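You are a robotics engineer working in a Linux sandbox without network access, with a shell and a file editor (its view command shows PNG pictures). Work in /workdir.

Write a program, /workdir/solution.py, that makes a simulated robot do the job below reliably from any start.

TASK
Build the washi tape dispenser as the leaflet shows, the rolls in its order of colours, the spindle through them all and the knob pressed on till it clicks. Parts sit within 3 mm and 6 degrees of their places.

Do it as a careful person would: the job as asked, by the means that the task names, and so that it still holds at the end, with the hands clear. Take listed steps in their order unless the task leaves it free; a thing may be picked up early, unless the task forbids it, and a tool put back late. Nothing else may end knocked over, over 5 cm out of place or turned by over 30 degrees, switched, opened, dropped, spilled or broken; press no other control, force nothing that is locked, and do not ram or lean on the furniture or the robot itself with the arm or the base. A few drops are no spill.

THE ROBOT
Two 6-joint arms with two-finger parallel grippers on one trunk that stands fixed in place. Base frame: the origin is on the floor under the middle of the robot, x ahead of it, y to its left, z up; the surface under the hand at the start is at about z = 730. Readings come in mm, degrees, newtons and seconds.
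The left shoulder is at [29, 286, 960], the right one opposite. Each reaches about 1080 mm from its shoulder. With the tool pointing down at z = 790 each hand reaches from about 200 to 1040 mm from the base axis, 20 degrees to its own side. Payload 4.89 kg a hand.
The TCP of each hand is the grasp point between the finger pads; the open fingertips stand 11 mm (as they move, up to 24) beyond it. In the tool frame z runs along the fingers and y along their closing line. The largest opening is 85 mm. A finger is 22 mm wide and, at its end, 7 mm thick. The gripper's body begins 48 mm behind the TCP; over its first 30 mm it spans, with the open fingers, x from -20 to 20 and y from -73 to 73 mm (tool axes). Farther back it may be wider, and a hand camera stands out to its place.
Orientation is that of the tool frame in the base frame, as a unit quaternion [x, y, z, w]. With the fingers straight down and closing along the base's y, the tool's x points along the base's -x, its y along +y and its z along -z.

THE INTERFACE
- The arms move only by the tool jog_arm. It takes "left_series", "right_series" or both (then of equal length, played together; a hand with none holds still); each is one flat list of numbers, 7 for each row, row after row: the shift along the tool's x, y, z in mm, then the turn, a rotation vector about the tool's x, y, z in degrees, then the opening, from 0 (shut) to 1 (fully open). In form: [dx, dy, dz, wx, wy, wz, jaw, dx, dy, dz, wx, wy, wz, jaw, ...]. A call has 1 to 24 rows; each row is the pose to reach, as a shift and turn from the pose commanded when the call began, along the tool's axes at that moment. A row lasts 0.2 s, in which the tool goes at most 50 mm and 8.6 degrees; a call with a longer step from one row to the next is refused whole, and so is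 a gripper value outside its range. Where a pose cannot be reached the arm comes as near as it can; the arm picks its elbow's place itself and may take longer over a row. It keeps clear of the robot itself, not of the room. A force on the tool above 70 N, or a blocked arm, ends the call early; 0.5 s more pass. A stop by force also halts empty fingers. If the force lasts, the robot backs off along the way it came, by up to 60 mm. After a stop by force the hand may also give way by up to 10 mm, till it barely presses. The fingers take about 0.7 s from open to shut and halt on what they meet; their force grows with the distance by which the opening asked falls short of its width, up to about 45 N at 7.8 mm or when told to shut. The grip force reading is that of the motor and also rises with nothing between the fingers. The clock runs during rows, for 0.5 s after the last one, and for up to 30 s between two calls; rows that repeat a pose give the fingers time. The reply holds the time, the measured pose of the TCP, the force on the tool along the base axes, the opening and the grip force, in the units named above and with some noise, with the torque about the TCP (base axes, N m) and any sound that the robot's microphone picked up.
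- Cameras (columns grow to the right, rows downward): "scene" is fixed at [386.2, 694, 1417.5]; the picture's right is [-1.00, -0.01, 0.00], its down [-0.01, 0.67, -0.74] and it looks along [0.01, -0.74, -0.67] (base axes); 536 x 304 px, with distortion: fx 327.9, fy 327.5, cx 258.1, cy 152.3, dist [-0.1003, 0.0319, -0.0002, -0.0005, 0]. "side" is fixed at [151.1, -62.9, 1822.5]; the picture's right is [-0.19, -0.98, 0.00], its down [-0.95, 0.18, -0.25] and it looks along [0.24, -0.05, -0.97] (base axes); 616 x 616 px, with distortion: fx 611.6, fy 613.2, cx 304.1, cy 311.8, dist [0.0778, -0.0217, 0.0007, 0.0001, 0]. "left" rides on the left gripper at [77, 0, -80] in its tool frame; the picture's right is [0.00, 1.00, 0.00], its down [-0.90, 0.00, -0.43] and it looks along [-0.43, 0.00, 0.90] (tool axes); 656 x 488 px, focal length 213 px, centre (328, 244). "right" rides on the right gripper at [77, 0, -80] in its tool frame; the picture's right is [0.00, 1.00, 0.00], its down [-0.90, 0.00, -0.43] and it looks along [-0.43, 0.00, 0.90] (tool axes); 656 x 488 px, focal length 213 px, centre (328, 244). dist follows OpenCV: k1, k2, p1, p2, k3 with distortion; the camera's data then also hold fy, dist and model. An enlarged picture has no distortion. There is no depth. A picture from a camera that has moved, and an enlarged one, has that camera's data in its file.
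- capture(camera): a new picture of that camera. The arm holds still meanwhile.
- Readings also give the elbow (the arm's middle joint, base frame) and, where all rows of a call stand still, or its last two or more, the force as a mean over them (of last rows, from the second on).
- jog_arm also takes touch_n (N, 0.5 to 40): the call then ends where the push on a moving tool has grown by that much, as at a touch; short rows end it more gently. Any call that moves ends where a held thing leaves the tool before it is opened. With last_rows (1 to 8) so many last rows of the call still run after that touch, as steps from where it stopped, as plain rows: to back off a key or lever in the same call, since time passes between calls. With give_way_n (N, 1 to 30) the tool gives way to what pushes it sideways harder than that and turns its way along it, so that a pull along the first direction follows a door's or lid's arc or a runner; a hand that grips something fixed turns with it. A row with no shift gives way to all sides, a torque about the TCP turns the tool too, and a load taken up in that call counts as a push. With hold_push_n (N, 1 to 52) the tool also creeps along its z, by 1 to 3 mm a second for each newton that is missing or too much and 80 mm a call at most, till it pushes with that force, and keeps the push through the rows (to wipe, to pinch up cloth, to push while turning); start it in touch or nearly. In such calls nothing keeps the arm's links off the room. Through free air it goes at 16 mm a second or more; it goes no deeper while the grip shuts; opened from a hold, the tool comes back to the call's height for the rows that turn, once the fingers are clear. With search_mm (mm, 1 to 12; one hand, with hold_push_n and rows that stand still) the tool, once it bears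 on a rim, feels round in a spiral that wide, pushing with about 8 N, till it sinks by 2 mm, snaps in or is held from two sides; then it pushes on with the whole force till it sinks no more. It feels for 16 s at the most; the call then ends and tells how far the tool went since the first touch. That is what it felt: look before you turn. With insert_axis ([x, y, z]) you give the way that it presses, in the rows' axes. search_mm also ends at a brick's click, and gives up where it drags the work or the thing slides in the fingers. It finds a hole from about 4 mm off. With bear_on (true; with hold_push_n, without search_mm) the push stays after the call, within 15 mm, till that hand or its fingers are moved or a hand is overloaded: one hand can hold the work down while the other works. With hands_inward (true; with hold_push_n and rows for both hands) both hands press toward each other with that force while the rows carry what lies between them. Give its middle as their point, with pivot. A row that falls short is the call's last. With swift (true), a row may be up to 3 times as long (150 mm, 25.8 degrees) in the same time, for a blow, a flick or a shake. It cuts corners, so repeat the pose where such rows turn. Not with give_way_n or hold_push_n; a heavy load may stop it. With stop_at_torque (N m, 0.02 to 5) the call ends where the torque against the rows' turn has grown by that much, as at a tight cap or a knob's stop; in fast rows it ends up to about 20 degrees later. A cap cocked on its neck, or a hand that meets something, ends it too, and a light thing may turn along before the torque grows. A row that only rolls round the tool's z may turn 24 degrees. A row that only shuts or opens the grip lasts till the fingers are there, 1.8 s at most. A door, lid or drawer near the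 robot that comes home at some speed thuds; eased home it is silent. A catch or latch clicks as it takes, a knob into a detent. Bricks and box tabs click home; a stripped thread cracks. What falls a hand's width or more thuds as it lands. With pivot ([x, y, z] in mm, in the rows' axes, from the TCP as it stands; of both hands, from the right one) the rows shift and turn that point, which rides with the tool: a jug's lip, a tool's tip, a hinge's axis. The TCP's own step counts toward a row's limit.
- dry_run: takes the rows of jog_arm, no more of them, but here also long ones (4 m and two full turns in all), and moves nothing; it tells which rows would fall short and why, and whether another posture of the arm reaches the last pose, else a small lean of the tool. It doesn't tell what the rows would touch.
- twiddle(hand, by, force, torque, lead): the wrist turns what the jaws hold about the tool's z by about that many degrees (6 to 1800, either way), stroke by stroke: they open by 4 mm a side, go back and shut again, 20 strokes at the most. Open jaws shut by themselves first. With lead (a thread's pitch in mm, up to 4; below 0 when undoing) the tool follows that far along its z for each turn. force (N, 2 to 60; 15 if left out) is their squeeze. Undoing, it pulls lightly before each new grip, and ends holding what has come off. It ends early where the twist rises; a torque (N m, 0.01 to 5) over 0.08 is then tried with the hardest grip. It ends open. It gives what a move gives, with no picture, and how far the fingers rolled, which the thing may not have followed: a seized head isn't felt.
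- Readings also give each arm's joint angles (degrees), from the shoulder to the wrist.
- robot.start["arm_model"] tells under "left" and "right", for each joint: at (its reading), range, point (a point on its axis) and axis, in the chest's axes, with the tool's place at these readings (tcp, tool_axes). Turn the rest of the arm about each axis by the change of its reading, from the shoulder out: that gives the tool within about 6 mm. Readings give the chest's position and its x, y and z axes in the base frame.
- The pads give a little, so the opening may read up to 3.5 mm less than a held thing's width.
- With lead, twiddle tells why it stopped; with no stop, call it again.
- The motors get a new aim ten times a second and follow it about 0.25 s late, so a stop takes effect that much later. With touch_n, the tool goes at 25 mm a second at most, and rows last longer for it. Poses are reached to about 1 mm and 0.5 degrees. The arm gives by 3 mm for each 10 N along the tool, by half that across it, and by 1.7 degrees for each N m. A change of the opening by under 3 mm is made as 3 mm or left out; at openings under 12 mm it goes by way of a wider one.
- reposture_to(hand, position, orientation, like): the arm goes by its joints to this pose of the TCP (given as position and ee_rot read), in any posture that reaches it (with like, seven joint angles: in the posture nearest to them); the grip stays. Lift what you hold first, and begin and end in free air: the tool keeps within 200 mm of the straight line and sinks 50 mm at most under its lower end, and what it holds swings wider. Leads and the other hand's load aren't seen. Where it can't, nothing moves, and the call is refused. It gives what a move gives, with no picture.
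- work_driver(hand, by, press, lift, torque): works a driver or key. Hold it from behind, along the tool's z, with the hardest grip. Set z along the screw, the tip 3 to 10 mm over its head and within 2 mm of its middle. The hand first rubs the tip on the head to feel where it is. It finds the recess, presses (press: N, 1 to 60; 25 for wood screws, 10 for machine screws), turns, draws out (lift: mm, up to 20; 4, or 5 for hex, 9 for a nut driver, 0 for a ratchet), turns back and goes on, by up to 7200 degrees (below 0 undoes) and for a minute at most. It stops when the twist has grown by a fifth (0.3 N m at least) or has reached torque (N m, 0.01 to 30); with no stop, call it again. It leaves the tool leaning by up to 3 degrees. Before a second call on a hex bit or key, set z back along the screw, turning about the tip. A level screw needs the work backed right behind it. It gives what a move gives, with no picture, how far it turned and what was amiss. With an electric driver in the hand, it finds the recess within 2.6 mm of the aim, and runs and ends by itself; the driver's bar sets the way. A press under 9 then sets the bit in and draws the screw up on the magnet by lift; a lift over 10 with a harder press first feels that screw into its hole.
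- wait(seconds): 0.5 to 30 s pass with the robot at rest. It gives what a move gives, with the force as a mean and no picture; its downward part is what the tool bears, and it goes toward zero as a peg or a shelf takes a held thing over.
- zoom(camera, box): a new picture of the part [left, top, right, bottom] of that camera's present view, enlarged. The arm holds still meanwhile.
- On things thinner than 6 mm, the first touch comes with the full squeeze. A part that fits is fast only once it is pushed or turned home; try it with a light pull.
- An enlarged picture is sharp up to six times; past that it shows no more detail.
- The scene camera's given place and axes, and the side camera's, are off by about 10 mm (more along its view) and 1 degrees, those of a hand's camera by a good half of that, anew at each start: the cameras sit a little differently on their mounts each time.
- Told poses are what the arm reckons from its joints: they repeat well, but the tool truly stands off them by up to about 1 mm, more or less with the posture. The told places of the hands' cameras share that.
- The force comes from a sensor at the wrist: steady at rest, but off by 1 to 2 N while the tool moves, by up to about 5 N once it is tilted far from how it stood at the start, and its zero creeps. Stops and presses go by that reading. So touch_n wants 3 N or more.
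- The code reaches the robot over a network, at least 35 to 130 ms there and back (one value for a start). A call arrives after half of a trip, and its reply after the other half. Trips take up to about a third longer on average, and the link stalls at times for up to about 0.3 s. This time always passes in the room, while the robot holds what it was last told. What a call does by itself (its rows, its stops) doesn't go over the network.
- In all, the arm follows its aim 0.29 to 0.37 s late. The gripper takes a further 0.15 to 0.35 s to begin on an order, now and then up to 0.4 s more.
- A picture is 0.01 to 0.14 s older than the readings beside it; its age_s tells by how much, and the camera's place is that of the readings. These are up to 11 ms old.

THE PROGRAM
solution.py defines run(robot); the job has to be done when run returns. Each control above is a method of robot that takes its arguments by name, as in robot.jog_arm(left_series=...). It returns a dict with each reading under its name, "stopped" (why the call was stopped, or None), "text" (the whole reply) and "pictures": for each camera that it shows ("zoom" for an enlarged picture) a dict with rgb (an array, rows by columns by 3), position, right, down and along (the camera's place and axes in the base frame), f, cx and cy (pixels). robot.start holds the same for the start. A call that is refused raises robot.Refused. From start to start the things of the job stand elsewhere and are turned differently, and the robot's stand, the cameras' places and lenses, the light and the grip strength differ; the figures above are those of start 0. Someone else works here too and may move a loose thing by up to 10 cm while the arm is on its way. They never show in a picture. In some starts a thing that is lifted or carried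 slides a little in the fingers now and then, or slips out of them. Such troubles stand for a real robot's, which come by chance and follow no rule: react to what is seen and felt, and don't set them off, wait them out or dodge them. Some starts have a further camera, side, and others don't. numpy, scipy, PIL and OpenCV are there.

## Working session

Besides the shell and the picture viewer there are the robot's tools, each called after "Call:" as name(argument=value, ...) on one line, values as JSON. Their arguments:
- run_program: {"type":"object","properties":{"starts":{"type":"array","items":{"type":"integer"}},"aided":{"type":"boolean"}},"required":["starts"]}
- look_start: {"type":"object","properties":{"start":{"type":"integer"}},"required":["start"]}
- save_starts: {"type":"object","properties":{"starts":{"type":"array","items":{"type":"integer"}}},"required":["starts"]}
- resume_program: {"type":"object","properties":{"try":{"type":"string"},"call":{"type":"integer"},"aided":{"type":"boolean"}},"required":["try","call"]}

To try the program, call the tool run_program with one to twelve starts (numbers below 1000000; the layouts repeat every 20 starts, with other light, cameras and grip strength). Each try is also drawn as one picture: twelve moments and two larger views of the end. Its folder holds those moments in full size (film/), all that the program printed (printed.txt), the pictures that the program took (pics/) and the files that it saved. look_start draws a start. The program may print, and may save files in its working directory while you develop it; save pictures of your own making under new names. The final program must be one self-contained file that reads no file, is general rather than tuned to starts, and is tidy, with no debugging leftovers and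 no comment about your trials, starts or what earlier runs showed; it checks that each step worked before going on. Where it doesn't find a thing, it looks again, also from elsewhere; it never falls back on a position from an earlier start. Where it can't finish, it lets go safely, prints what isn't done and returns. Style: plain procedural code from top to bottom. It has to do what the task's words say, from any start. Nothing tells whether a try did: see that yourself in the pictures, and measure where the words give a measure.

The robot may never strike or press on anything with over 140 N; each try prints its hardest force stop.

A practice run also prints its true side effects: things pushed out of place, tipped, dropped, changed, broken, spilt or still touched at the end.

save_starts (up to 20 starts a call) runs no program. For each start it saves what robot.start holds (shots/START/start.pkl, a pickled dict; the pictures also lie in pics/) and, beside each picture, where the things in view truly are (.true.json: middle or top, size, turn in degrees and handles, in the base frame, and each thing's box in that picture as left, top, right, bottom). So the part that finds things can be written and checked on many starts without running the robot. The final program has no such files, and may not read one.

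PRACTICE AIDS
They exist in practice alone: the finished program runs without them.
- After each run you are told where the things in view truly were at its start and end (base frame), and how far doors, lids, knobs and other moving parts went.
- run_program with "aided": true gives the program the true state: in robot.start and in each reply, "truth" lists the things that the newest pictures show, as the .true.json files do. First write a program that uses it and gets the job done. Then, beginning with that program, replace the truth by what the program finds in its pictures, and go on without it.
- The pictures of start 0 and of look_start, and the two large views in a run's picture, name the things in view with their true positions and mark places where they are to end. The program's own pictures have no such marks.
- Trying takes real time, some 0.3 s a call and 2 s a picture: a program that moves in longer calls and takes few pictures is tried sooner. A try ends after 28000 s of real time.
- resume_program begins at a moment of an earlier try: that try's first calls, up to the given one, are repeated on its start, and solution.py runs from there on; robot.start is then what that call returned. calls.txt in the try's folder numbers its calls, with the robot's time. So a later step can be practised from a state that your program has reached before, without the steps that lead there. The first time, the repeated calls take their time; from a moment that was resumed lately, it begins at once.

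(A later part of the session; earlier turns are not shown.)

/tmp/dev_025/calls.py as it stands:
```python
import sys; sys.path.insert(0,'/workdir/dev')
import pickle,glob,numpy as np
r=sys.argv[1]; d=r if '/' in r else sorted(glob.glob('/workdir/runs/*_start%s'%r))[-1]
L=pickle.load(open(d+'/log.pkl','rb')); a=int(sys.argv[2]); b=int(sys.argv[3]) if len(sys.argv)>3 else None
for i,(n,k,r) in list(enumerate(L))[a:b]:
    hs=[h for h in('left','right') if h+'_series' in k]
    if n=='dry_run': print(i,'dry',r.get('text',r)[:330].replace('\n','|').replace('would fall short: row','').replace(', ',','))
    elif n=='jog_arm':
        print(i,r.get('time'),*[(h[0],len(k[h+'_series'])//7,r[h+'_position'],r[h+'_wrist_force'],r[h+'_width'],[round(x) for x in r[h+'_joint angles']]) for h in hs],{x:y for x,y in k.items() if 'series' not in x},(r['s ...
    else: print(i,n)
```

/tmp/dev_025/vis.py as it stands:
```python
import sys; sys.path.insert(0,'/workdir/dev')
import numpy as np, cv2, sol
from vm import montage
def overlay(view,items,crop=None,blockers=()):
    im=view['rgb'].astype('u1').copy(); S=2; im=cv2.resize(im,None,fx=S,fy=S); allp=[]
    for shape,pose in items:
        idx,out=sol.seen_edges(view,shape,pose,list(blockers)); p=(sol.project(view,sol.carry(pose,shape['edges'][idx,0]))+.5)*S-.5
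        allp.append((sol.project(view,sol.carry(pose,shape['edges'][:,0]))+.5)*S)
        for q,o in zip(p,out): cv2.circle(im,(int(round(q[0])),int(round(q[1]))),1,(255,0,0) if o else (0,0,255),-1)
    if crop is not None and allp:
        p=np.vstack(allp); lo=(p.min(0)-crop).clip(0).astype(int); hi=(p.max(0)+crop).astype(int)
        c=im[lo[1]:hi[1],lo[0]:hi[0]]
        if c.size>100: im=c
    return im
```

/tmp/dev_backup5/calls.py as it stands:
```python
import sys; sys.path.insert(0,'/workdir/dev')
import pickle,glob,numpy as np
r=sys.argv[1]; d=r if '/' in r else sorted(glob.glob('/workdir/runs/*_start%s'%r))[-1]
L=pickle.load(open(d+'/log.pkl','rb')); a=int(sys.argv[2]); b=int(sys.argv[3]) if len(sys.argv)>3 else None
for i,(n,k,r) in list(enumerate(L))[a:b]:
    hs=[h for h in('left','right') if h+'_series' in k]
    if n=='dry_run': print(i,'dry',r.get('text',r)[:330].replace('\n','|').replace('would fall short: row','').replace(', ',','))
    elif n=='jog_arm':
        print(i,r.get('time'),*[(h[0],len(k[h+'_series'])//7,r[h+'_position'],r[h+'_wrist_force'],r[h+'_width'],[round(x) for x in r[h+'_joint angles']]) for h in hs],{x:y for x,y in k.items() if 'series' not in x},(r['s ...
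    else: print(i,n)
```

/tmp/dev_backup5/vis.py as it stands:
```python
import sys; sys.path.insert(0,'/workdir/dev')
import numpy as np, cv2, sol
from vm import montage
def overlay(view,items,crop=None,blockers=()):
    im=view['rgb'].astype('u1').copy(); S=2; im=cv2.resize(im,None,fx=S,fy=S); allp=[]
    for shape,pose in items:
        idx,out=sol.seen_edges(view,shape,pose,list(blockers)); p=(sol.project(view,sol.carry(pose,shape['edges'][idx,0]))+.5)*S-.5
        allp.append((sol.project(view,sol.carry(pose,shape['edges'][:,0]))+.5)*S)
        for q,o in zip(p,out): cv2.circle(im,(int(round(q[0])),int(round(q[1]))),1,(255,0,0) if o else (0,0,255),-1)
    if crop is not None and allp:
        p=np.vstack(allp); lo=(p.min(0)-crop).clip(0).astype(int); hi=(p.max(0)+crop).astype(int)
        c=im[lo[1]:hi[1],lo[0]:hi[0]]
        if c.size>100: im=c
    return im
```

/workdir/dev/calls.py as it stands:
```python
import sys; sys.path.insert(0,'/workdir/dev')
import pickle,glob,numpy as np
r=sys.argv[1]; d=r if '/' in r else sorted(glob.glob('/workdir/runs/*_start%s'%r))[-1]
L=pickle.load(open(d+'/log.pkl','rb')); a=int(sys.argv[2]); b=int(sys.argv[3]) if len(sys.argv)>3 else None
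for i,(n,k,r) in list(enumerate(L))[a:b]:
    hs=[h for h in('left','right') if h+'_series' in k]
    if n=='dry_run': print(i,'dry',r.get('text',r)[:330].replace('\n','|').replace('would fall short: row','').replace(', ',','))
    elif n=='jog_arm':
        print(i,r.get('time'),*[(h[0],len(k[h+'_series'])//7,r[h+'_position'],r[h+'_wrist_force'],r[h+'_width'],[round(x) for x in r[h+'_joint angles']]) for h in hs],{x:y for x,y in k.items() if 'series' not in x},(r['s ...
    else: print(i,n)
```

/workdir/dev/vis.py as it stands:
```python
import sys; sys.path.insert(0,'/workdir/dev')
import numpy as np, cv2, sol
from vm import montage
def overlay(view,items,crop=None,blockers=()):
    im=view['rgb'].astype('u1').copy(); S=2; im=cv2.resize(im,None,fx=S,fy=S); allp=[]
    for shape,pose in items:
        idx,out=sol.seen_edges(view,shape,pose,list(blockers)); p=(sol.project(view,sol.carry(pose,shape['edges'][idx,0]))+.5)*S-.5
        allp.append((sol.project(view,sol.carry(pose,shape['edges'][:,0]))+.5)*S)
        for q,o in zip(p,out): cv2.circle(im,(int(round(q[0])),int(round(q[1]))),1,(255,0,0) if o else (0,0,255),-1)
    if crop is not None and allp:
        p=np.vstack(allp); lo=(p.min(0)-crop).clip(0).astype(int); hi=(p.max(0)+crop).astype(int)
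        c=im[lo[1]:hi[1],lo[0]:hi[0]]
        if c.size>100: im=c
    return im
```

```bash
cd /workdir; grep -n "" runs/029_start8/trace.txt | sed -n 95,215p
```

```text
95:  confirm blue 0.82 [ 365.3 -209.3  777.9] tilt 90 [ 0.3 -0.3 -1.1] t503 v57 c329
96:  seated? blue [[-0.1, 0.1, 0.0]] 0.1
97:  confirm purple 0.85 [ 210.4 -424.7  741.9] tilt 13 [-0.6  0.3 -0.1] t510 v58 c334
98:  hover purple 0.88 [ 210.8 -424.6  742.5] tilt 13 [-0.2  0.4  0.5] t514 v59 c337
99:  took purple right 41.3 [-0.1 -0.5  0.3 -0.1  0.1 -0.1] tilt 32
100:  confirm purple 0.95 [ 385.8 -390.4  745.8] tilt 0 [-0.2  0.6  0.8] t534 v60 c350
101:  seated? purple [[14.7, -162.2, 0.0]] 90.0
102:  hover purple 0.87 [ 385.7 -390.5  745.4] tilt 0 [-0.3  0.5  0.4] t537 v61 c353
103:  seated? purple [[14.7, -162.3, 0.0]] 90.0
104:  took purple right 41.6 [-0.1 -0.  -0.3 -0.  -0.2 -0.1] tilt 0
105:  held purple 0.88 [-0.  -0.8  0. ] [-1.  -0.7 17.5] [-0.1  0.  16.2]
106:  meet [-1.5 -0.5  1.4] [ 0.5 -0.7 -0. ]
107:  held purple 0.84 [0.  0.9 0. ] [-0.6  0.4 14.4] [ 1.4 -0.2 12.4]
108:  base [ 0.2 -0.5  0.3 -0.  -0.   0.4] 0.81
109:  lower purple 0 [-0.2  0.3 -1.8] [ 0.3 -0.5  0.6]
110:  confirm purple 0.66 [ 365.3 -228.8  779.6] tilt 88 [ 0.3 -1.8  0.6] t584 v65 c383
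111:  seated? purple [[-0.2, 0.1, 0.3]] 1.7
112:  review {'left cheek': 0.4, 'right cheek': 0.89, 'pink': 0.45, 'orange': 0.61, 'yellow': 0.61, 'green': 0.55, 'teal': 0.69, 'blue': 0.85, 'purple': 0.44}
113:  confirm spindle 0.81 [ 495.2 -166.8  756.6] tilt 89 [ 0.2 -0.8  0.6] t594 v67 c391
114:  hover spindle 0.79 [ 495.1 -166.7  756.3] tilt 90 [ 0.1 -0.7  0.3] t601 v68 c395
115:  took spindle right 24.1 [ 0.  -0.6  0.1 -0.  -0.   0.1] tilt 30
116:  held spindle 0.88 [-0.1 -1.8  0.1] [50.  -0.7 44.5] [48.5  0.  44.1]
117:  base [ 0.1  0.3  0.3 -0.  -0.   0.3] 0.65
118:  fed 0 1 97.6 [ 0.1 -1.7 -0.9]
119:  fed 0 2.5 97.4 [-0.1 -1.7 -1. ]
120:  fed 0 -0.5 15.4 [ 0.5 -1.6 -0.3]
121:  fed 1.5 1 17.3 [-1.9 -0.5  1.1]
122:  fed -1.5 1 0.0 [ 1.6 -2.1  2.7]
123:  pushed 0.0 [ 0.2 -0.7  0.4] [0.5 0.1 0.2] [365.2, -284.1, 799.7] [364.3, -73.0, 819.7]
124:  confirm spindle 0.60 [ 364.9 -175.2  778.8] tilt 90 [-0.1 -1.2  0.8] t661 v70 c430
125:  seated? spindle [[-0.2, -1.2, 0.0]] 0.4
126:  confirm knob 0.96 [334.1 146.5 745.1] tilt 0 [ 0.1 -0.5 -0.9] t667 v71 c435
127:  hover knob 0.87 [333.8 146.5 745.1] tilt 0 [-0.2 -0.5 -0.9] t670 v72 c438
128:  took knob left 33.6 [-0.1  0.2  0.4  0.   0.   0. ] tilt 30
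129:  held knob 0.89 [-0.   0.5  0. ] [-3.7 -0.3 25. ] [-3.1 -0.  24.5]
130:  hole? [1.46 1.61 1.69]
131:DROP knob [319.2, 144.2, 814.9] c450
132:688 s: the knob slipped out of the fingers
133:  confirm knob 0.98 [332.4 146.2 745.1] tilt 0 [ 0.4 -0.8 -0.9] t696 v74 c455
134:  seated? knob [[-35.3, 225.1, 0.0]] 90.1
135:  hover knob 0.86 [331.8 145.9 745.1] tilt 0 [-0.2 -1.1 -0.9] t698 v75 c458
136:  seated? knob [[-35.7, 224.8, 0.0]] 90.1
137:  took knob left 33.9 [ 0.5  0.3 -0.1  0.1 -0.2  0. ] tilt 30
138:  held knob 0.86 [-0.   0.6  0. ] [-3.6 -0.3 24.3] [-2.5  0.  23.9]
139:  hole? [1.51 1.56 1.68]
140:  pushed 0.0 [ 0.6 -0.4  0.4] [ 0.9 -1.3  0.6] [365.8, -283.6, 799.6] [363.4, -39.0, 794.6]
141:  held knob 0.91 [ 0.   0.3 -0. ] [-4.4 -0.3 24.1] [-3.6 -0.3 24.3]
142:  base [-0.   0.3  0.  -0.  -0.   0.3] 0.41
143:  knob on 0 0 10.6 [-0.2 11.   1.6] [ 0.5 -2.3  3.1]
144:  pushed 0.0 [ 0.5 -0.5  0.5] [ 0.5 -0.8  3.8] [365.8, -283.6, 799.6] [364.4, -48.1, 794.9]
145:  held knob 0.94 [ 0.   5.9 -0. ] [-4.7 -0.2 24.5] [-4.4 -0.3 24.1]
146:  base [ 0.1  0.5  0.1  0.  -0.   0.3] 0.69
147:  knob on 0 1.5 10.1 [ 0.   9.3 -0.6] [ 0.5  0.2 -0.2]
148:  pushed 0.0 [ 0.3 -0.3  0.2] [ 1.  -1.7  0.5] [365.5, -283.6, 799.6] [364.5, -50.4, 797.8]
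149:  held knob 0.94 [ 0.   3.5 -0. ] [-4.9 -0.2 24.5] [-4.7 -0.2 24.5]
150:  base [ 0.2  0.5 -0.  -0.   0.   0.2] 0.59
151:  knob on 0 -1.5 16.0 [ 0.4 16.   1.4] [ 0.2 -1.1  3.8]
152:  pushed 0.0 [-0.1 -0.3  0.1] [ 1.6 -0.7  5.3] [365.5, -283.8, 799.6] [364.6, -50.7, 797.7]
153:  held knob 0.94 [ 0.1  4.1 -0.1] [-4.4 -0.1 24.7] [-4.9 -0.2 24.5]
154:  base [-0.1  0.6 -0.1 -0.  -0.   0.3] 0.48
155:  knob on 1.5 0 12.2 [-0.  12.1 -0.9] [ 0.2 -0.5  1.7]
156:  pushed 0.0 [ 0.2 -0.4  0.4] [ 0.9 -0.8 -0.4] [365.6, -283.8, 799.6] [365.4, -51.9, 797.8]
157:  held knob 0.90 [ 0.2 10.7 -0.1] [-5.3 -0.1 27.2] [-4.4 -0.1 24.7]
158:  base [-0.1  0.6  0.1  0.   0.   0.2] 0.36
159:  knob on -1.5 0 9.4 [ 0.1  8.5 -0.3] [ 0.6  0.6 -0.1]
160:  pushed 0.0 [ 0.5 -0.2  0.4] [ 0.8 -0.7  0.5] [365.3, -283.3, 799.8] [362.9, -55.5, 803.7]
161:  held knob 0.89 [ 0.  -0.1 -0. ] [-4.8 -0.2 26.9] [-5.3 -0.1 27.2]
162:  base [-0.2  0.7  0.1  0.   0.   0.2] 0.45
163:  knob on 0 3 9.1 [ 0.5  8.1 -0.2] [ 1.1  0.9 -0.3]
164:  pushed 0.0 [ 0.3 -0.2  0. ] [ 0.1 -0.4 -0.1] [365.1, -283.3, 800.0] [364.4, -55.3, 806.3]
165:  held knob 0.85 [ 0.  -0.  -0.1] [-4.6 -0.3 26.6] [-4.8 -0.2 26.9]
166:  base [0.  0.5 0.2 0.  0.  0.2] 0.46
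167:  knob on 0 -3 9.3 [0.4 9.9 0.4] [0.6 0.3 0.1]
168:762 s: the knob does not go onto the peg
169:  confirm knob 0.95 [389.1 128.3 755.1] tilt 85 [ 0.1 -1.7  0.1] t778 v84 c514
170:  seated? knob [[21.4, 208.0, 0.0]] 4.6
171:  hover knob 0.92 [389.2 129.3 754.5] tilt 86 [ 0.2 -0.7 -0.5] t782 v85 c517
172:  seated? knob [[21.5, 208.9, 0.0]] 4.5
173:  took knob left 33.6 [ 0.1  0.1  0.3 -0.1  0.  -0.1] tilt 56
174:  held knob 0.91 [ 0.  -0.7 -0. ] [-3.1 -0.  19.7] [-2.9 -0.  19.8]
175:  hole? [0.93 0.99 1.  ]
176:  pushed 0.0 [ 0.1 -0.3  0.1] [ 1.2 -0.4  0.9] [365.8, -283.2, 799.8] [364.7, -41.3, 791.3]
177:  held knob 0.91 [ 0.  -0.3 -0. ] [-3.3  0.  20.1] [-3.1 -0.  19.7]
178:  base [-0.2  0.7  0.   0.   0.   0.2] 0.27
179:  knob on 0 0 11.8 [-0.2 12.3 -0.2] [1.  0.1 0.5]
180:  pushed 0.0 [ 0.1 -0.1  0. ] [ 0.8 -0.5  0. ] [365.3, -284.1, 800.0] [364.7, -50.8, 790.7]
181:  held knob 0.91 [ 0.  -0.2 -0. ] [-3.7  0.  19.9] [-3.3  0.  20.1]
182:  base [-0.2  0.6 -0.  -0.  -0.   0.2] 0.66
183:  knob on 0 1.5 9.6 [-0.7  8.   0.1] [ 1.  -0.5 -0.8]
184:  pushed 0.0 [ 0.1 -0.5  0. ] [ 0.6 -1.1 -0.1] [365.0, -283.3, 800.0] [364.0, -50.4, 792.8]
185:  held knob 0.90 [-0. -0.  0.] [-3.3 -0.1 20. ] [-3.7  0.  19.9]
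186:  base [-0.   0.6  0.1  0.   0.   0.2] 0.70
187:  knob on 0 -1.5 12.9 [-0.1 13.4  0.4] [ 1.6 -0.1  0.1]
188:  pushed 0.0 [ 0.2 -0.4  0.2] [ 1.3 -1.1  0.1] [365.0, -283.2, 800.0] [364.3, -51.0, 789.8]
189:  held knob 0.90 [ 0.  -1.8 -0. ] [-5.5 -0.2 22. ] [-3.3 -0.1 20. ]
190:  base [ 0.1  0.8  0.  -0.   0.   0.2] 0.63
191:  knob on 1.5 0 8.8 [ 0.2  8.  -0.3] [ 0.5  0.1 -0.8]
192:  pushed 0.0 [ 0.1 -0.8  0.3] [ 0.4 -1.  -0.2] [365.7, -283.4, 800.1] [366.1, -49.5, 793.0]
193:  held knob 0.94 [ 0.   0.3 -0. ] [-5.2  0.  21.8] [-5.5 -0.2 22. ]
194:  base [-0.2  0.8 -0.1 -0.  -0.   0.2] 0.74
195:  knob on -1.5 0 8.9 [-0.5  8.3 -0.2] [0.9 0.3 0.4]
196:  pushed 0.0 [ 0.1 -0.3  0.5] [ 0.4 -1.3 -0.6] [364.8, -283.7, 800.2] [363.0, -49.3, 793.0]
197:  held knob 0.94 [ 0.   0.2 -0. ] [-4.9  0.  21.5] [-5.2  0.  21.8]
198:  base [-0.1  0.8 -0.  -0.  -0.   0.2] 0.62
199:  knob on 0 3 8.7 [-0.2  7.5  0.1] [ 0.   0.6 -0.4]
200:  pushed 0.0 [ 0.1 -0.6  0.5] [ 0.7 -1.3 -0.3] [365.4, -283.6, 800.3] [364.4, -49.2, 795.8]
201:  held knob 0.95 [-0.   0.1  0. ] [-4.8 -0.1 21.5] [-4.9  0.  21.5]
202:  base [ 0.   0.9 -0.1 -0.  -0.   0.2] 0.77
203:  knob on 0 -3 12.0 [-0.1 12.   0.4] [ 1.4 -0.5  1. ]
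204:844 s: the knob does not go onto the peg
205:   >> call 569 ["left hand out of reach, approached as far as the arm can: row 13 (row 13: the arm would meet the robot's body; short by 3.0 mm and 0.0 degrees)"]
206:  confirm knob 0.99 [263.8 -68.9 745.1] tilt 0 [-0.2 -0.9 -0.9] t865 v94 c574
207:  seated? knob [[-106.0, 12.7, 0.0]] 89.9
208:  hover knob 0.89 [263.6 -68.7 745.1] tilt 0 [-0.4 -0.7 -0.9] t869 v95 c579
209:  seated? knob [[-106.2, 12.9, 0.0]] 89.9
210:  took knob left 33.9 [ 0.1 -0.5 -0.1  0.1 -0.1  0. ] tilt 30
211:  held knob 0.83 [ 0.   0.6 -0. ] [-3.2 -0.1 23.9] [-2.9  0.  23.9]
212:  hole? [1.24 1.33 1.58]
213:  pushed 0.0 [ 0.4 -0.3  0. ] [ 1.  -0.8  0.4] [365.5, -283.6, 799.6] [363.9, -38.3, 793.1]
214:  held knob 0.94 [-0.   0.4  0. ] [-4.  -0.3 23.7] [-3.2 -0.1 23.9]
215:  base [ 0.1  1.1 -0.  -0.  -0.   0.2] 0.27
```

```bash
cd /workdir; cat dev/p8_build.py
```

```text
# ---------------------------------------------------------------- building


def is_seated(name, view):
    """Whether a part lies in its place, as far as a picture can tell. A bar is judged by both its ends.

    Nothing can lie below its seat, so what seems to is taken to be nearer along the line of sight.
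    """
    pose = aligned(name, where[name], seat(name))
    marks = [[0, y, 0] for y in ((-80, 80) if kind(name) == 'rail' else (0,))]
    offsets, sight = carry(pose, marks) - carry(seat(name), marks), view['pose'][:3, 3] - pose[:3, 3]
    offsets -= np.minimum(offsets[:, 2:], 0) * sight / sight[2]
    turned = 0 if kind(name) == 'rail' else length(untwist(inverse(seat(name)) @ pose)[3:])
    if name in handled: print('  seated?', name, offsets.round(1).tolist(), round(turned, 1))  # DBG
    return near_seat(name, pose) and length(offsets * [1, 1, 0.7]).max() < 3.5 and turned < 7


def measure_base(view, with_cheeks):
    """Corrects the place of the base, which has some play on the board. The bars have to go by the cheeks on it."""
    shape = SHAPES['frame' if with_cheeks else 'base']
    blockers = [thing for thing in others('base') if not (with_cheeks and thing[0] is SHAPES['cheek'])]
    level = shift(*where['base'][:2, 3], MAT_Z) @ turn('z', heading(where['base'][:3, 0]))
    fits = [fit([view], shape, level, [1.5, 1.5, 1, 0.15, 0.15, 0.7], reaches, blockers) for reaches in (NARROW, WIDE[2:])]
    where['base'] = max(fits, key=lambda pose: agreement(view, shape, pose, blockers))
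    print('  base', untwist(inverse(where['board']) @ where['base']).round(1), '%.2f' % agreement(view, shape, where['base'], blockers))  # DBG


def aim_at_seat(hand, attitude):
    """Measures the held part and the base in one picture. Gives the tool pose that seats the part."""
    name, _ = load[hand]
    measure_base(check_load(hand, around(seat(name)[:3, 3] - 20 * UP, 55)), kind(name) == 'rail')
    return tool_for(hand, seat(name), attitude)


def height_left(hand):
    """How far the held part is above its seat."""
    name, grip = load[hand]
    return (tool(hand) @ grip - seat(name))[2, 3]


def lower_in(hand, yaws, above, slack, aside=0.0, step=0.6):
    """Lowers the held part into its seat. Where it lands on the rim, the hand feels round for the way in.

    Fingers that land on the next roll would pull that out, so they let their own roll drop the last bit.
    """
    name, _ = load[hand]
    make_room(hand)
    options = [tool_for(hand, seat(name), down(yaw)) for yaw in yaws]
    options.sort(key=lambda pose: effort(hand, pose) - 30 * min(3, clearance(carry(pose, hand_points(45))[None])[0]))
    if not any(travel(hand, raised(goal, above), then=[goal]) for goal in options):
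        raise Trouble('the %s arm cannot reach the place of the %s' % (hand, name))
    attitude = aim[hand]
    for nudge in either_way(0, step, 2 * step, 3 * step):
        goal = shift(y=aside + nudge) @ aim_at_seat(hand, attitude)
        move(hand, raised(goal, above))
        any(feel(hand, raised(goal, height), stride=3) for height in (24, 14, -4))
        print('  lower', name, nudge, (tool(hand) - goal)[:3, 3].round(1), force(hand))  # DBG
        if kind(name) == 'cheek' and 2.5 < height_left(hand) < 14:
            play({hand: [aim[hand]] * 2}, hold_push_n=8, search_mm=3, insert_axis=list(-aim[hand][2, :3]))
            aim[hand] = placed(aim[hand], tool(hand)[:3, 3])
            print('  searched', name, (tool(hand) - goal)[:3, 3].round(1), force(hand))  # DBG
        if height_left(hand) < 2.5 or kind(name) == 'roll' and 8 < height_left(hand) < 19:
            release(hand, slack)
            move(hand, raised(aim[hand], above), 10)
            return
        move(hand, raised(goal, above), 10)
    raise Trouble('the %s does not go into its place' % name)


def fit_cheek(hand):
    hand = hand_over(hand) if reading[hand + '_width'] > 20 else hand
    lower_in(hand, [0], 35, 10)


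def fit_roll(hand):
    slant = 90 - abs(90 - tilt_of(load[hand][1]))
    if 33 < slant < 70:
        set_down(hand)
    else:
        hand = hand_over(hand) if slant < 45 else hand
        lower_in(hand, [-90], 55, 9, aside=-0.45)


def fit_rail(hand):
    """A bar fits the notches only with its narrow side across them. The opening tells which side is held."""
    (name, grip), width = load[hand], reading[hand + '_width']
    print('  bar width', reading[hand + '_width'])  # DBG
    if width > 12.6 or abs(grip[0, 3]) > 56:
        return set_down(hand)
    across = grip[:3, 2 if width > 11 else 0]
    load[hand] = name, placed(swing(across, [0, np.copysign(1, across[1]), 0]) @ grip, grip[:3, 3])
    if width > 11:
        hand_over(hand)
    else:
        lower_in(hand, [-90, 90], 40, 4.5, step=1.0)


def fingertip(hand, point):
    """The tool pose in which the edge of the shut fingertips meets a point at the dispenser's end."""
    return shift(*point) @ down(90 * SIDE[hand], 15) @ shift(-11, 0, -25)


def reach_in(hand, point, distance):
    """Brings a hand's shut fingers to some distance outside a point at the dispenser's end."""
    opening[hand] = 0
    go(hand, fingertip(hand, point + [0, distance * SIDE[hand], 0]), then=[fingertip(hand, point)])
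    unloaded[hand] = force(hand)


def back_off(hand):
    move(hand, shift(y=20 * SIDE[hand]) @ aim[hand], 10)


def head_at_home():
    return carry(seat('spindle'), [0, 0, -93])


def push_spindle():
    """Pushes the spindle toward home, and leaves the right hand's shut fingers against its head. Tells how short it is."""
    short = feel('right', fingertip('right', head_at_home()), touch=8, stride=3)
    print('  pushed', round(short, 1), force('right'), force('left'), reading['right_position'], reading['left_position'])  # DBG
    where['spindle'] = seat('spindle') @ shift(z=-short)
    return short


def push_with_end_raised():
    """Raises the spindle's far end to the left cheek's hole by the last roll, and pushes again."""
    grasp = aligned(ROLLS[0], seat(ROLLS[0]), down(-90) @ inverse(RIM_GRIP)) @ RIM_GRIP
    opening['left'] = 52
    go('left', raised(grasp, 45), then=[grasp])
    if feel('left', grasp, touch=5) < 3:
        set_jaws('left', squeeze_for(ROLLS[0]))
        move('left', raised(grasp, 3.2))
        push_spindle()
        move('left', grasp)
        set_jaws('left', 52)
    move('left', raised(grasp, 45), 10)


def send_home():
    """Pushes the spindle's end through the left cheek, while the left hand keeps that from tipping."""
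    brow = carry(seat('left cheek'), [0, 4, 19])
    reach_in('right', head_at_home(), 18 + max(0, (seat('spindle') - where['spindle'])[1, 3]))
    reach_in('left', brow, 25)
    feel('left', fingertip('left', brow), touch=6, stride=3)
    if push_spindle() > 2.5:
        back_off('right')
        back_off('left')
        push_with_end_raised()
    else:
        back_off('left')
    back_off('right')


def fit_spindle(hand):
    """Feeds the spindle through the right cheek and the rolls as far as the fingers allow, then sends it home."""
    make_room(hand)
    attitude = down(-90, 30)
    go(hand, tool_for(hand, seat('spindle') @ shift(z=-182), attitude))
    goal = aim_at_seat(hand, attitude)
    outside, fed = (shift(*seat('spindle')[:3, 2] * -distance) @ goal for distance in (182, 42))
    back = outside
    for x, z in ((0, 1), (0, 2.5), (0, -0.5), (1.5, 1), (-1.5, 1), (0, 4), (0, -2)):
        feel(hand, shift(x, 0, z) @ back, touch=8)
        short = feel(hand, shift(x, 0, z) @ fed, touch=6)
        print('  fed', x, z, round(short, 1), force(hand))  # DBG
        if short < 3:
            break
        back = shift(*seat('spindle')[:3, 2] * -(short + 8)) @ fed
    else:
        if feel(hand, back, touch=8) + feel(hand, outside, touch=8) < 3:
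            raise Trouble('the spindle does not go in')
    release(hand, 14)
    move(hand, aim[hand] @ shift(z=-50), 15)
    send_home()


def press_together():
    """Presses the knob on between both hands, in steps and evenly from both sides, until it clicks."""
    pushes = dict(left=0.0, right=0.0)
    for _ in range(30):
        if heard or max(pushes.values()) > 55:
            break
        paths = {}
        for hand in SIDE:
            axes, more = aim[hand][:3, :3], np.clip(4 + 0.7 * (pushes[OTHER[hand]] - pushes[hand]), -2, 6)
            paths[hand] = [shift(*axes @ (COMPLIANCE * axes[1] * -SIDE[hand] * more)) @ aim[hand]] * 2
        play(paths)
        pushes = {hand: (force(hand) - unloaded[hand])[1] * SIDE[hand] for hand in SIDE}
        print('   press %.1f %.1f' % tuple(pushes.values()), reading['left_position'], reading['right_position'], heard)  # DBG
    play({hand: [placed(aim[hand], tool(hand)[:3, 3])] * 2 for hand in SIDE})


def shows_hole(view, pose):
    """Whether the knob's face that ought to be plain has the hole in it."""
    spots = np.vstack([np.c_[ring(radius), np.full(48, 8)] for radius in (1, 3, 5, 7, 9)])
    light = sample(view['image'], project(view, carry(pose, spots))).sum(-1)
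    print('  hole?', np.percentile(light, [10, 50, 90]).round(2))  # DBG
    return np.percentile(light, 10) < 0.52 * np.percentile(light, 90)


def fit_knob(hand):
    """Slides the knob onto the spindle's peg and presses it on, with the right hand backing the spindle."""
    if shows_hole(check_load(hand), tool(hand) @ load[hand][1]):
        load[hand] = 'knob', load[hand][1] @ turn('x', 180)
        return set_down(hand)
    attitude, outside = down(90, 60), shift(y=16)
    heard.clear()
    reach_in('right', head_at_home(), 18)
    go(hand, shift(0, 25, 0) @ tool_for(hand, seat('knob'), attitude), then=[tool_for(hand, seat('knob'), attitude)])
    for x, z in ((0, 0), (0, 1.5), (0, -1.5), (1.5, 0), (-1.5, 0), (0, 3), (0, -3)):
        if push_spindle() > 3:
            break
        goal = shift(x, 0, z) @ aim_at_seat(hand, attitude)
        move(hand, outside @ goal)
        unloaded[hand] = force(hand)
        feel(hand, shift(y=-2) @ goal, stride=1.5)
        short = (tool(hand) - goal + fingertip('right', head_at_home()) - tool('right'))[1, 3]
        print('  knob on', x, z, round(short, 1), (tool(hand) - goal)[:3, 3].round(1), force(hand))  # DBG
        if short < 5:
            press_together()
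            release(hand, 12)
            move(hand, aim[hand] @ shift(z=-45), 10)
            return back_off('right')
        move(hand, outside @ goal, 5)
    back_off('right')
    raise Trouble('the knob does not go onto the peg')


def press_knob():
    """Presses a knob that sits loose on the peg, with the shut fingers of both hands."""
    face = carry(seat('knob'), [0, 0, 8])
    reach_in('right', head_at_home(), 25)
    push_spindle()
    reach_in('left', face, 25)
    feel('left', fingertip('left', face - [0, 3, 0]), stride=2)
    press_together()
    for hand in SIDE:
        back_off(hand)


FITTERS = {'cheek': fit_cheek, 'roll': fit_roll, 'spindle': fit_spindle, 'knob': fit_knob, 'rail': fit_rail}


def put_right(names):
    """Looks over parts that were built in and goes back to any that were disturbed, until none has to be touched."""
    middle = on_board(z=AXIS_HEIGHT)
    for _ in range(4):
        view = photo(look_down(hands_for(names[-1], middle), middle, 200), around(middle, 100, 20))
        shares, begun = {name: painted(view, shape_of(name), seat(name), others(name)) for name in names}, reading['time']
        print('  review', {name: round(float(share), 2) for name, share in shares.items()})  # DBG
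        if not all(build_in(name) for name in names if shares[name] < (0.6 if kind(name) == 'rail' else 0.3)):
            return False
        if max(handled.values(), default=0) < begun:
            return True
    return False


def advance(name):
    """Does the next thing that a part needs. Tells whether it was seen to be in its place."""
    if not load:
        threaded = name in where and near_seat(name, where[name])
        if name == 'spindle' and not threaded and not put_right(ORDER[:ORDER.index(name)]):
            raise Trouble('the cheeks and rolls are not ready for the spindle')
        view = locate(name)
        if is_seated(name, view) and (name != 'knob' or heard):
            return True
        if name == 'spindle' and near_seat(name, where[name]):
            send_home()
        elif name == 'knob' and near_seat(name, where[name]):
            press_knob()
        else:
            hand = hover(name, view)
            if is_seated(name, view) and name != 'knob':
                return True
            take(hand, name)
    for hand in list(load):
        if load[hand][0] != name or name in ('spindle', 'knob') and hand != usual_hand(name):
            set_down(hand)
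        else:
            FITTERS[kind(name)](hand)
    return False


def attempt(step, *arguments):
    """Runs a step and gives its result; where it runs into trouble, says so and gives None."""
    try:
        return step(*arguments)
    except (Trouble, robot.Refused) as trouble:
        print('%.0f s: %s' % (reading['time'], trouble))


def regain_bearings():
    """Finds the board anew, in case it has been shifted with all that lies on it."""
    old = where['board']
    for hand in SIDE:
        park(hand)
    get_bearings()
    where.update({name: where['board'] @ inverse(old) @ where[name] for name in ORDER if name in where})


def build_in(name):
    """Works at a part until it is seen in its place. One that stays in the hand through troubles is taken anew."""
    if name in globals().get('SKIP', ()) and name in done: return SKIP.remove(name) or True  # DBG
    done.discard(name)
    troubles = 0
    for _ in range(14):
        if reading['time'] > TIME_LIMIT:
            break
        outcome = attempt(advance, name)
        if outcome:
            done.add(name)
            return True
        troubles = troubles + 1 if outcome is None else 0
        if troubles > 1 and load:
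            attempt(set_down, next(iter(load)))
        if troubles == 4 and not load:
            attempt(regain_bearings)
    return False


def run(interface):
    global robot
    robot = interface
    reading.update(robot.start)
    if any(attempt(get_bearings) for _ in range(2)):
        attempt(survey)
        if all(build_in(name) for name in ORDER):
            attempt(put_right, ORDER[ORDER.index('spindle'):])
        for hand in list(load):
            attempt(set_down, hand)
        for hand in list(load):
            attempt(lay_down, hand, raised(aim[hand], TABLE_Z - aim[hand][2, 3]))
        for hand in SIDE:
            attempt(park, hand)
    left_to_do = [name for name in ORDER if name not in done]
    print('Not done: ' + ', '.join(left_to_do) if left_to_do else 'The dispenser is built.')
    print('end', reading['time'])  # DBG
```

```bash
cd /workdir; ls runs/029_start8 | head -20; ls runs/029_start8/film
```

```text
calls.txt
film
film.png
log.pkl
pics
printed.txt
solution.py
trace.txt
views.pkl
00_0s.png
01_59s.png
02_120s.png
03_196s.png
04_312s.png
05_480s.png
06_661s.png
07_905s.png
08_1116s.png
09_1375s.png
10_1607s.png
11_1879s.png
```

```bash
cd /workdir; python3 dev/rp.py runs/029_start8 | sed -n 62,90p; python3 dev/rp.py runs/029_start8 66 69 70 77 78 79 80 81 82 >/dev/null; cat dev/rp.py | head -40
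```

```text
import sys; sys.path.insert(0,'/workdir/dev')
import pickle, glob, numpy as np, cv2, sol
from vis import overlay, montage
from sol import *
def rundir(r): return r if '/' in str(r) else sorted(glob.glob('/workdir/runs/*_start%s'%r))[-1]
def views(r): return pickle.load(open(rundir(r)+'/views.pkl','rb'))
def restore(v):
    st=pickle.loads(v['state'])
    for k,x in st.items():
        g=getattr(sol,{'begun':'handled'}.get(k,k)); g.clear(); g.update(dict.fromkeys(x,0) if isinstance(g,dict) and isinstance(x,set) else x)
    v['rgb']=cv2.imdecode(np.frombuffer(v['png'],'u1'),1)
    return balanced(v)
def state_after(V,i):
    return pickle.loads(V[min(i+1,len(V)-1)]['state'])
if __name__=='__main__':
    V=views(sys.argv[1]); it=[]
    if len(sys.argv)==2: print(' '.join('%d:%s'%(i,v['tag'].split('<')[-1]) for i,v in enumerate(V))); sys.exit()
    for i in map(int,sys.argv[2:]):
        v=restore(V[i]); st=state_after(V,i)
        items=[(shape_of(n),p) for n,p in st['where'].items() if n!='board']+[(shape_of(n),sol.tool(h)@g) for h,(n,g) in st['load'].items() if h in sol.load]
        it.append(('%d %s'%(i,v['tag']),overlay(v,items,blockers=items)))
    n=len(it); montage(it,min(n,2 if n<=4 else 3),1.2 if n<=2 else 1.0 if n<=4 else 0.75)
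```

View /tmp/a.png

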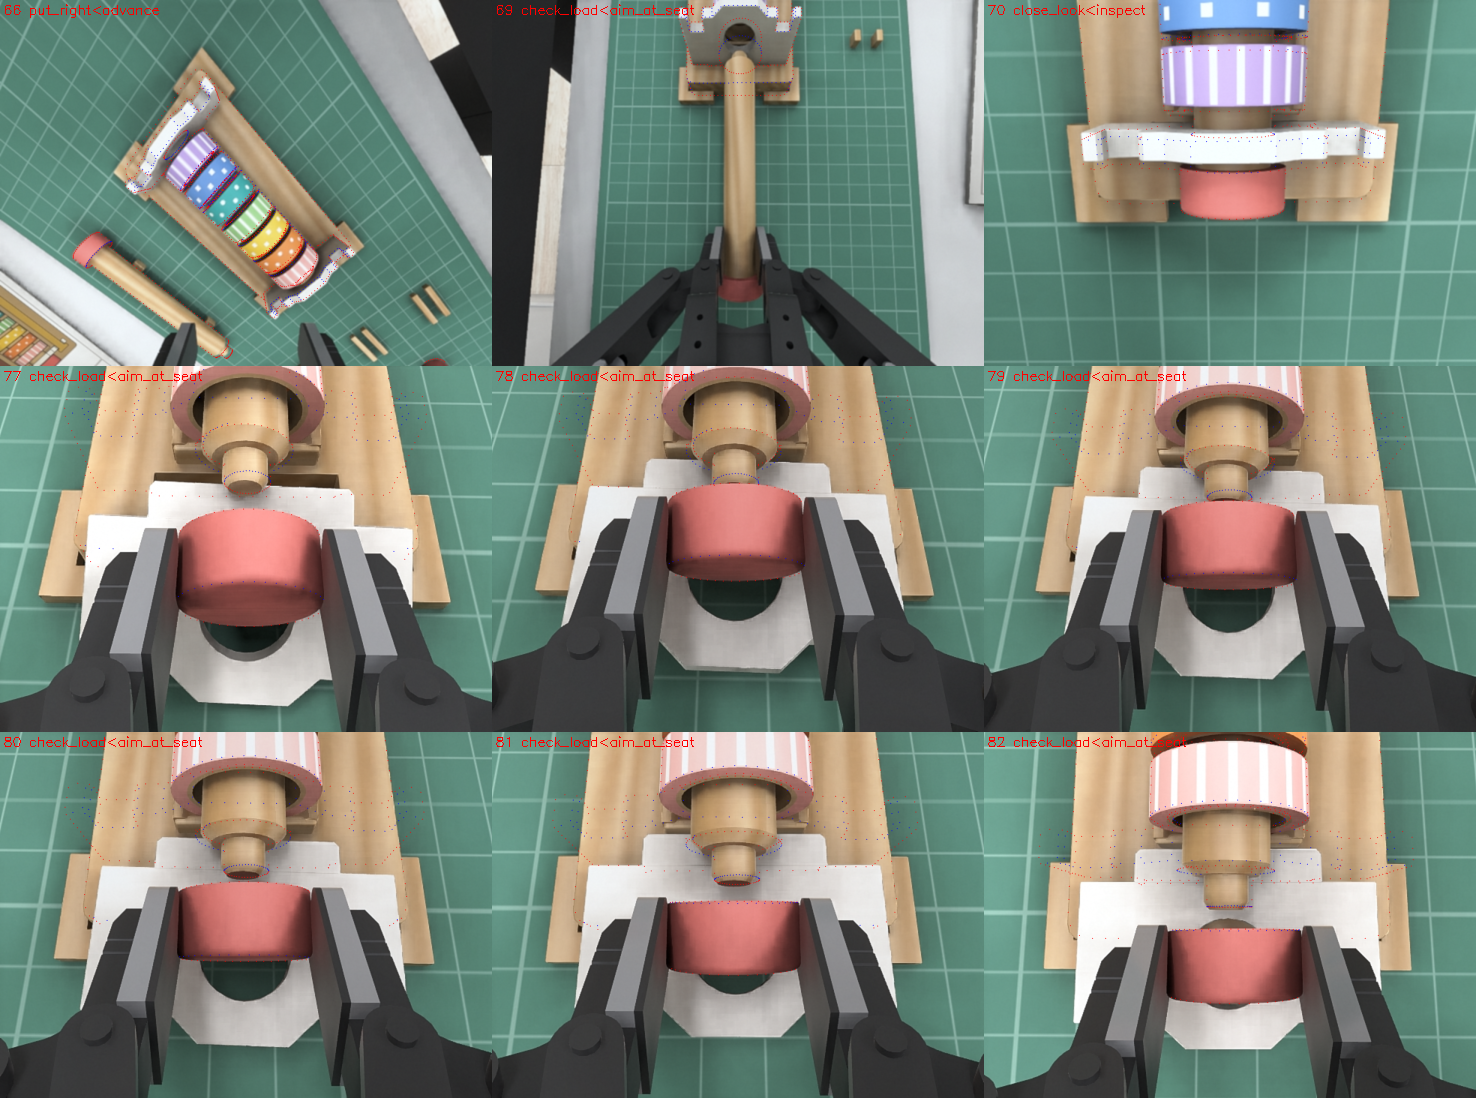

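```bash
cd /workdir; python3 dev/calls.py runs/029_start8 398 470 | cut -c1-260
```

```text
398 605.8 ('r', 12, [495.8, -230.7, 770.4], [0.5, -0.3, -0.1], 38.1, [-9, 23, 0, 134, 152, 60, 80]) {'touch_n': 5} 
399 607.2 ('r', 1, [495.7, -230.7, 770.4], [0.2, -0.5, 0.1], 24.1, [-9, 23, 0, 134, 152, 60, 80]) {} 
400 608.5 ('r', 3, [495.1, -230.4, 800.0], [1.0, -0.1, -1.0], 24.1, [-9, 18, 0, 133, 147, 61, 80]) {} 
401 dry every row is in reach
402 611.3 ('r', 9, [367.1, -420.5, 792.3], [0.9, -0.1, -0.8], 24.1, [-45, 3, 0, 148, 129, 70, 40]) {} 
403 zoom
404 614.0 ('r', 1, [367.4, -422.4, 791.8], [0.5, -0.4, -0.8], 24.1, [-46, 4, 0, 148, 127, 69, 38]) {'touch_n': 8} 
405 617.3 ('r', 20, [366.8, -379.4, 791.6], [0.1, -1.7, -0.9], 24.1, [-40, 3, 0, 150, 131, 67, 44]) {'touch_n': 6} stopped in row 14 (right hand): the force on the tool changed by as mu
406 618.6 ('r', 3, [367.2, -387.1, 793.3], [0.7, 0.0, -1.4], 24.1, [-42, 2, 0, 150, 130, 67, 43]) {'touch_n': 8} 
407 620.2 ('r', 20, [366.7, -379.2, 793.2], [-0.1, -1.7, -1.0], 24.1, [-40, 2, 0, 150, 131, 67, 44]) {'touch_n': 6} stopped in row 5 (right hand): the force on the tool changed by as muc
408 621.6 ('r', 3, [366.7, -386.7, 789.6], [1.1, 0.0, -1.3], 24.1, [-42, 3, 0, 150, 131, 67, 43]) {'touch_n': 8} 
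409 626.3 ('r', 20, [366.9, -309.1, 790.2], [-0.9, -1.5, 0.1], 24.1, [-29, 4, 0, 153, 139, 63, 56]) {'touch_n': 6} 
410 628.0 ('r', 7, [366.5, -297.2, 790.1], [0.5, -1.6, -0.3], 24.1, [-27, 4, 0, 153, 141, 62, 59]) {'touch_n': 6} stopped in row 5 (right hand): the force on the tool changed by as muc
411 629.4 ('r', 3, [367.8, -305.2, 790.9], [-1.0, 0.8, -0.3], 24.1, [-28, 4, 0, 153, 140, 62, 57]) {'touch_n': 8} 
412 630.8 ('r', 6, [367.3, -299.1, 791.6], [-1.9, -0.5, 1.1], 24.1, [-27, 4, 0, 153, 140, 62, 58]) {'touch_n': 6} stopped in row 4 (right hand): the force on the tool changed by as muc
413 632.1 ('r', 3, [365.5, -307.4, 791.2], [1.5, 0.4, -0.7], 24.1, [-29, 3, 0, 153, 139, 63, 57]) {'touch_n': 8} 
414 634.3 ('r', 7, [365.8, -282.7, 791.9], [1.6, -2.1, 2.7], 24.1, [-24, 4, 0, 154, 143, 61, 62]) {'touch_n': 6} 
415 635.6 ('r', 1, [364.9, -282.1, 791.0], [0.9, -0.6, -0.3], 37.4, [-24, 4, 0, 154, 143, 61, 62]) {} 
416 637.2 ('r', 4, [365.1, -307.7, 833.7], [0.9, -0.3, -0.9], 37.4, [-29, -8, 0, 151, 126, 63, 57]) {} 
417 dry every row is in reach
418 639.0 ('r', 5, [364.8, -345.2, 800.3], [0.6, -0.2, 0.5], 0.0, [-24, -3, 0, 153, 144, 76, 65]) {} 
419 dry every row is in reach
420 643.5 ('l', 18, [364.5, -48.4, 819.8], [0.5, -0.1, 1.0], 0.0, [38, 22, 0, 122, 153, 78, 129]) {} 
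421 646.1 ('l', 9, [364.2, -73.1, 819.7], [0.7, 0.0, 0.4], 0.0, [40, 24, 0, 118, 152, 79, 131]) {'touch_n': 6} 
422 650.8 ('r', 20, [366.0, -287.0, 799.6], [0.1, -1.0, 0.2], 0.0, [-12, 0, 0, 152, 148, 75, 77]) {'touch_n': 8} 
423 651.8 ('r', 1, [365.2, -284.1, 799.7], [0.2, -0.7, 0.4], 0.0, [-12, 0, 0, 152, 149, 75, 78]) {'touch_n': 8} 
424 653.0 ('l', 2, [365.1, -52.9, 819.9], [0.1, 0.3, -0.2], 0.0, [38, 22, 0, 121, 153, 78, 129]) {} 
425 654.3 ('r', 3, [365.3, -303.5, 800.0], [0.6, -0.2, 0.4], 0.0, [-16, -1, 0, 153, 148, 76, 74]) {} 
426 dry every row is in reach
427 658.6 ('l', 17, [419.9, 259.9, 930.0], [0.4, -0.5, -0.5], 0.0, [4, -8, 0, 130, 122, 90, 4]) {} 
428 dry every row is in reach
429 660.7 ('r', 6, [366.5, -311.3, 899.4], [0.5, 0.5, 0.5], 0.0, [-5, -17, 0, 142, 125, 90, 85]) {} 
430 zoom
431 dry every row is in reach
432 664.9 ('r', 14, [420.1, -530.9, 929.7], [0.4, 0.3, 0.7], 0.0, [-38, -11, 0, 133, 122, 90, -38]) {} 
433 dry every row is in reach
434 667.0 ('l', 6, [381.3, 146.9, 865.7], [-0.1, 0.5, 0.3], 0.0, [22, 3, 0, 132, 135, 90, 22]) {} 
435 zoom
436 dry every row is in reach
437 669.9 ('l', 8, [297.4, 140.5, 802.9], [0.5, 0.4, -0.2], 47.9, [44, 18, 0, 152, 190, 114, 49]) {} 
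438 zoom
439 dry every row is in reach
440 671.4 ('l', 1, [296.3, 140.9, 803.3], [0.5, 0.6, -0.1], 47.9, [44, 18, 0, 152, 190, 114, 49]) {} 
441 674.5 ('l', 12, [319.0, 143.9, 764.7], [0.1, -0.6, 0.4], 47.9, [40, 29, 0, 151, 202, 112, 45]) {'touch_n': 5} 
442 676.6 ('l', 1, [319.0, 144.0, 764.7], [0.0, -0.6, 0.5], 33.6, [40, 29, 0, 151, 202, 112, 45]) {} 
443 678.1 ('l', 4, [319.1, 144.0, 794.5], [0.2, 0.1, -0.3], 33.6, [40, 21, 0, 152, 193, 112, 45]) {} 
444 zoom
445 dry every row is in reach
446 683.7 ('r', 19, [364.7, -302.1, 800.5], [0.3, 0.0, 0.6], 0.0, [-15, -1, 0, 152, 147, 76, 74]) {} 
447 dry every row is in reach
448 684.8 ('l', 1, [319.1, 144.3, 814.9], [-0.3, 0.2, -0.7], 33.6, [40, 15, 0, 151, 187, 112, 45]) {} 
449 686.1 ('l', 1, [319.2, 144.2, 814.9], [-0.3, 0.1, -0.9], 45.5, [40, 15, 0, 151, 187, 112, 45]) {} 
450 688.3 ('l', 4, [319.2, 144.2, 814.9], [-0.3, 0.3, -0.9], 0.0, [40, 15, 0, 151, 187, 112, 45]) {} 
451 dry every row is in reach
452 692.8 ('r', 18, [420.4, -529.9, 929.7], [0.1, 0.2, 0.8], 0.0, [-38, -11, 0, 132, 121, 90, -38]) {} 
453 dry every row is in reach
454 695.5 ('l', 9, [367.8, 180.0, 865.3], [-0.2, 0.0, -0.3], 0.0, [18, -1, 0, 136, 135, 90, 63]) {} 
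455 zoom
456 dry every row is in reach
457 698.5 ('l', 8, [299.9, 127.5, 803.3], [-0.1, -0.3, 0.1], 47.6, [48, 16, 0, 144, 166, 120, 77]) {} 
458 zoom
459 dry every row is in reach
460 700.0 ('l', 1, [301.8, 123.4, 803.2], [-0.6, -0.1, 0.1], 47.6, [49, 16, 0, 141, 160, 120, 84]) {} 
461 703.1 ('l', 12, [320.7, 137.3, 764.5], [-0.7, 0.2, 0.0], 47.6, [45, 24, 0, 142, 172, 120, 80]) {'touch_n': 5} 
462 705.2 ('l', 1, [320.6, 137.2, 764.5], [-0.6, -0.2, -0.1], 33.9, [45, 24, 0, 142, 171, 120, 80]) {} 
463 706.8 ('l', 4, [320.3, 137.4, 793.8], [0.1, 0.3, -0.1], 33.9, [45, 18, 0, 142, 165, 120, 80]) {} 
464 zoom
465 dry every row is in reach
466 712.4 ('r', 19, [365.7, -302.6, 800.4], [0.5, -0.3, 0.5], 0.0, [-16, -1, 0, 152, 147, 76, 74]) {} 
467 dry every row is in reach
468 716.6 ('l', 17, [363.6, -39.1, 794.8], [1.0, -1.4, 0.6], 33.9, [20, 45, 0, 138, 213, 36, 126]) {} 
469 718.8 ('r', 7, [365.8, -283.6, 799.6], [0.6, -0.4, 0.4], 0.0, [-12, 0, 0, 152, 149, 75, 78]) {'touch_n': 8} 
```

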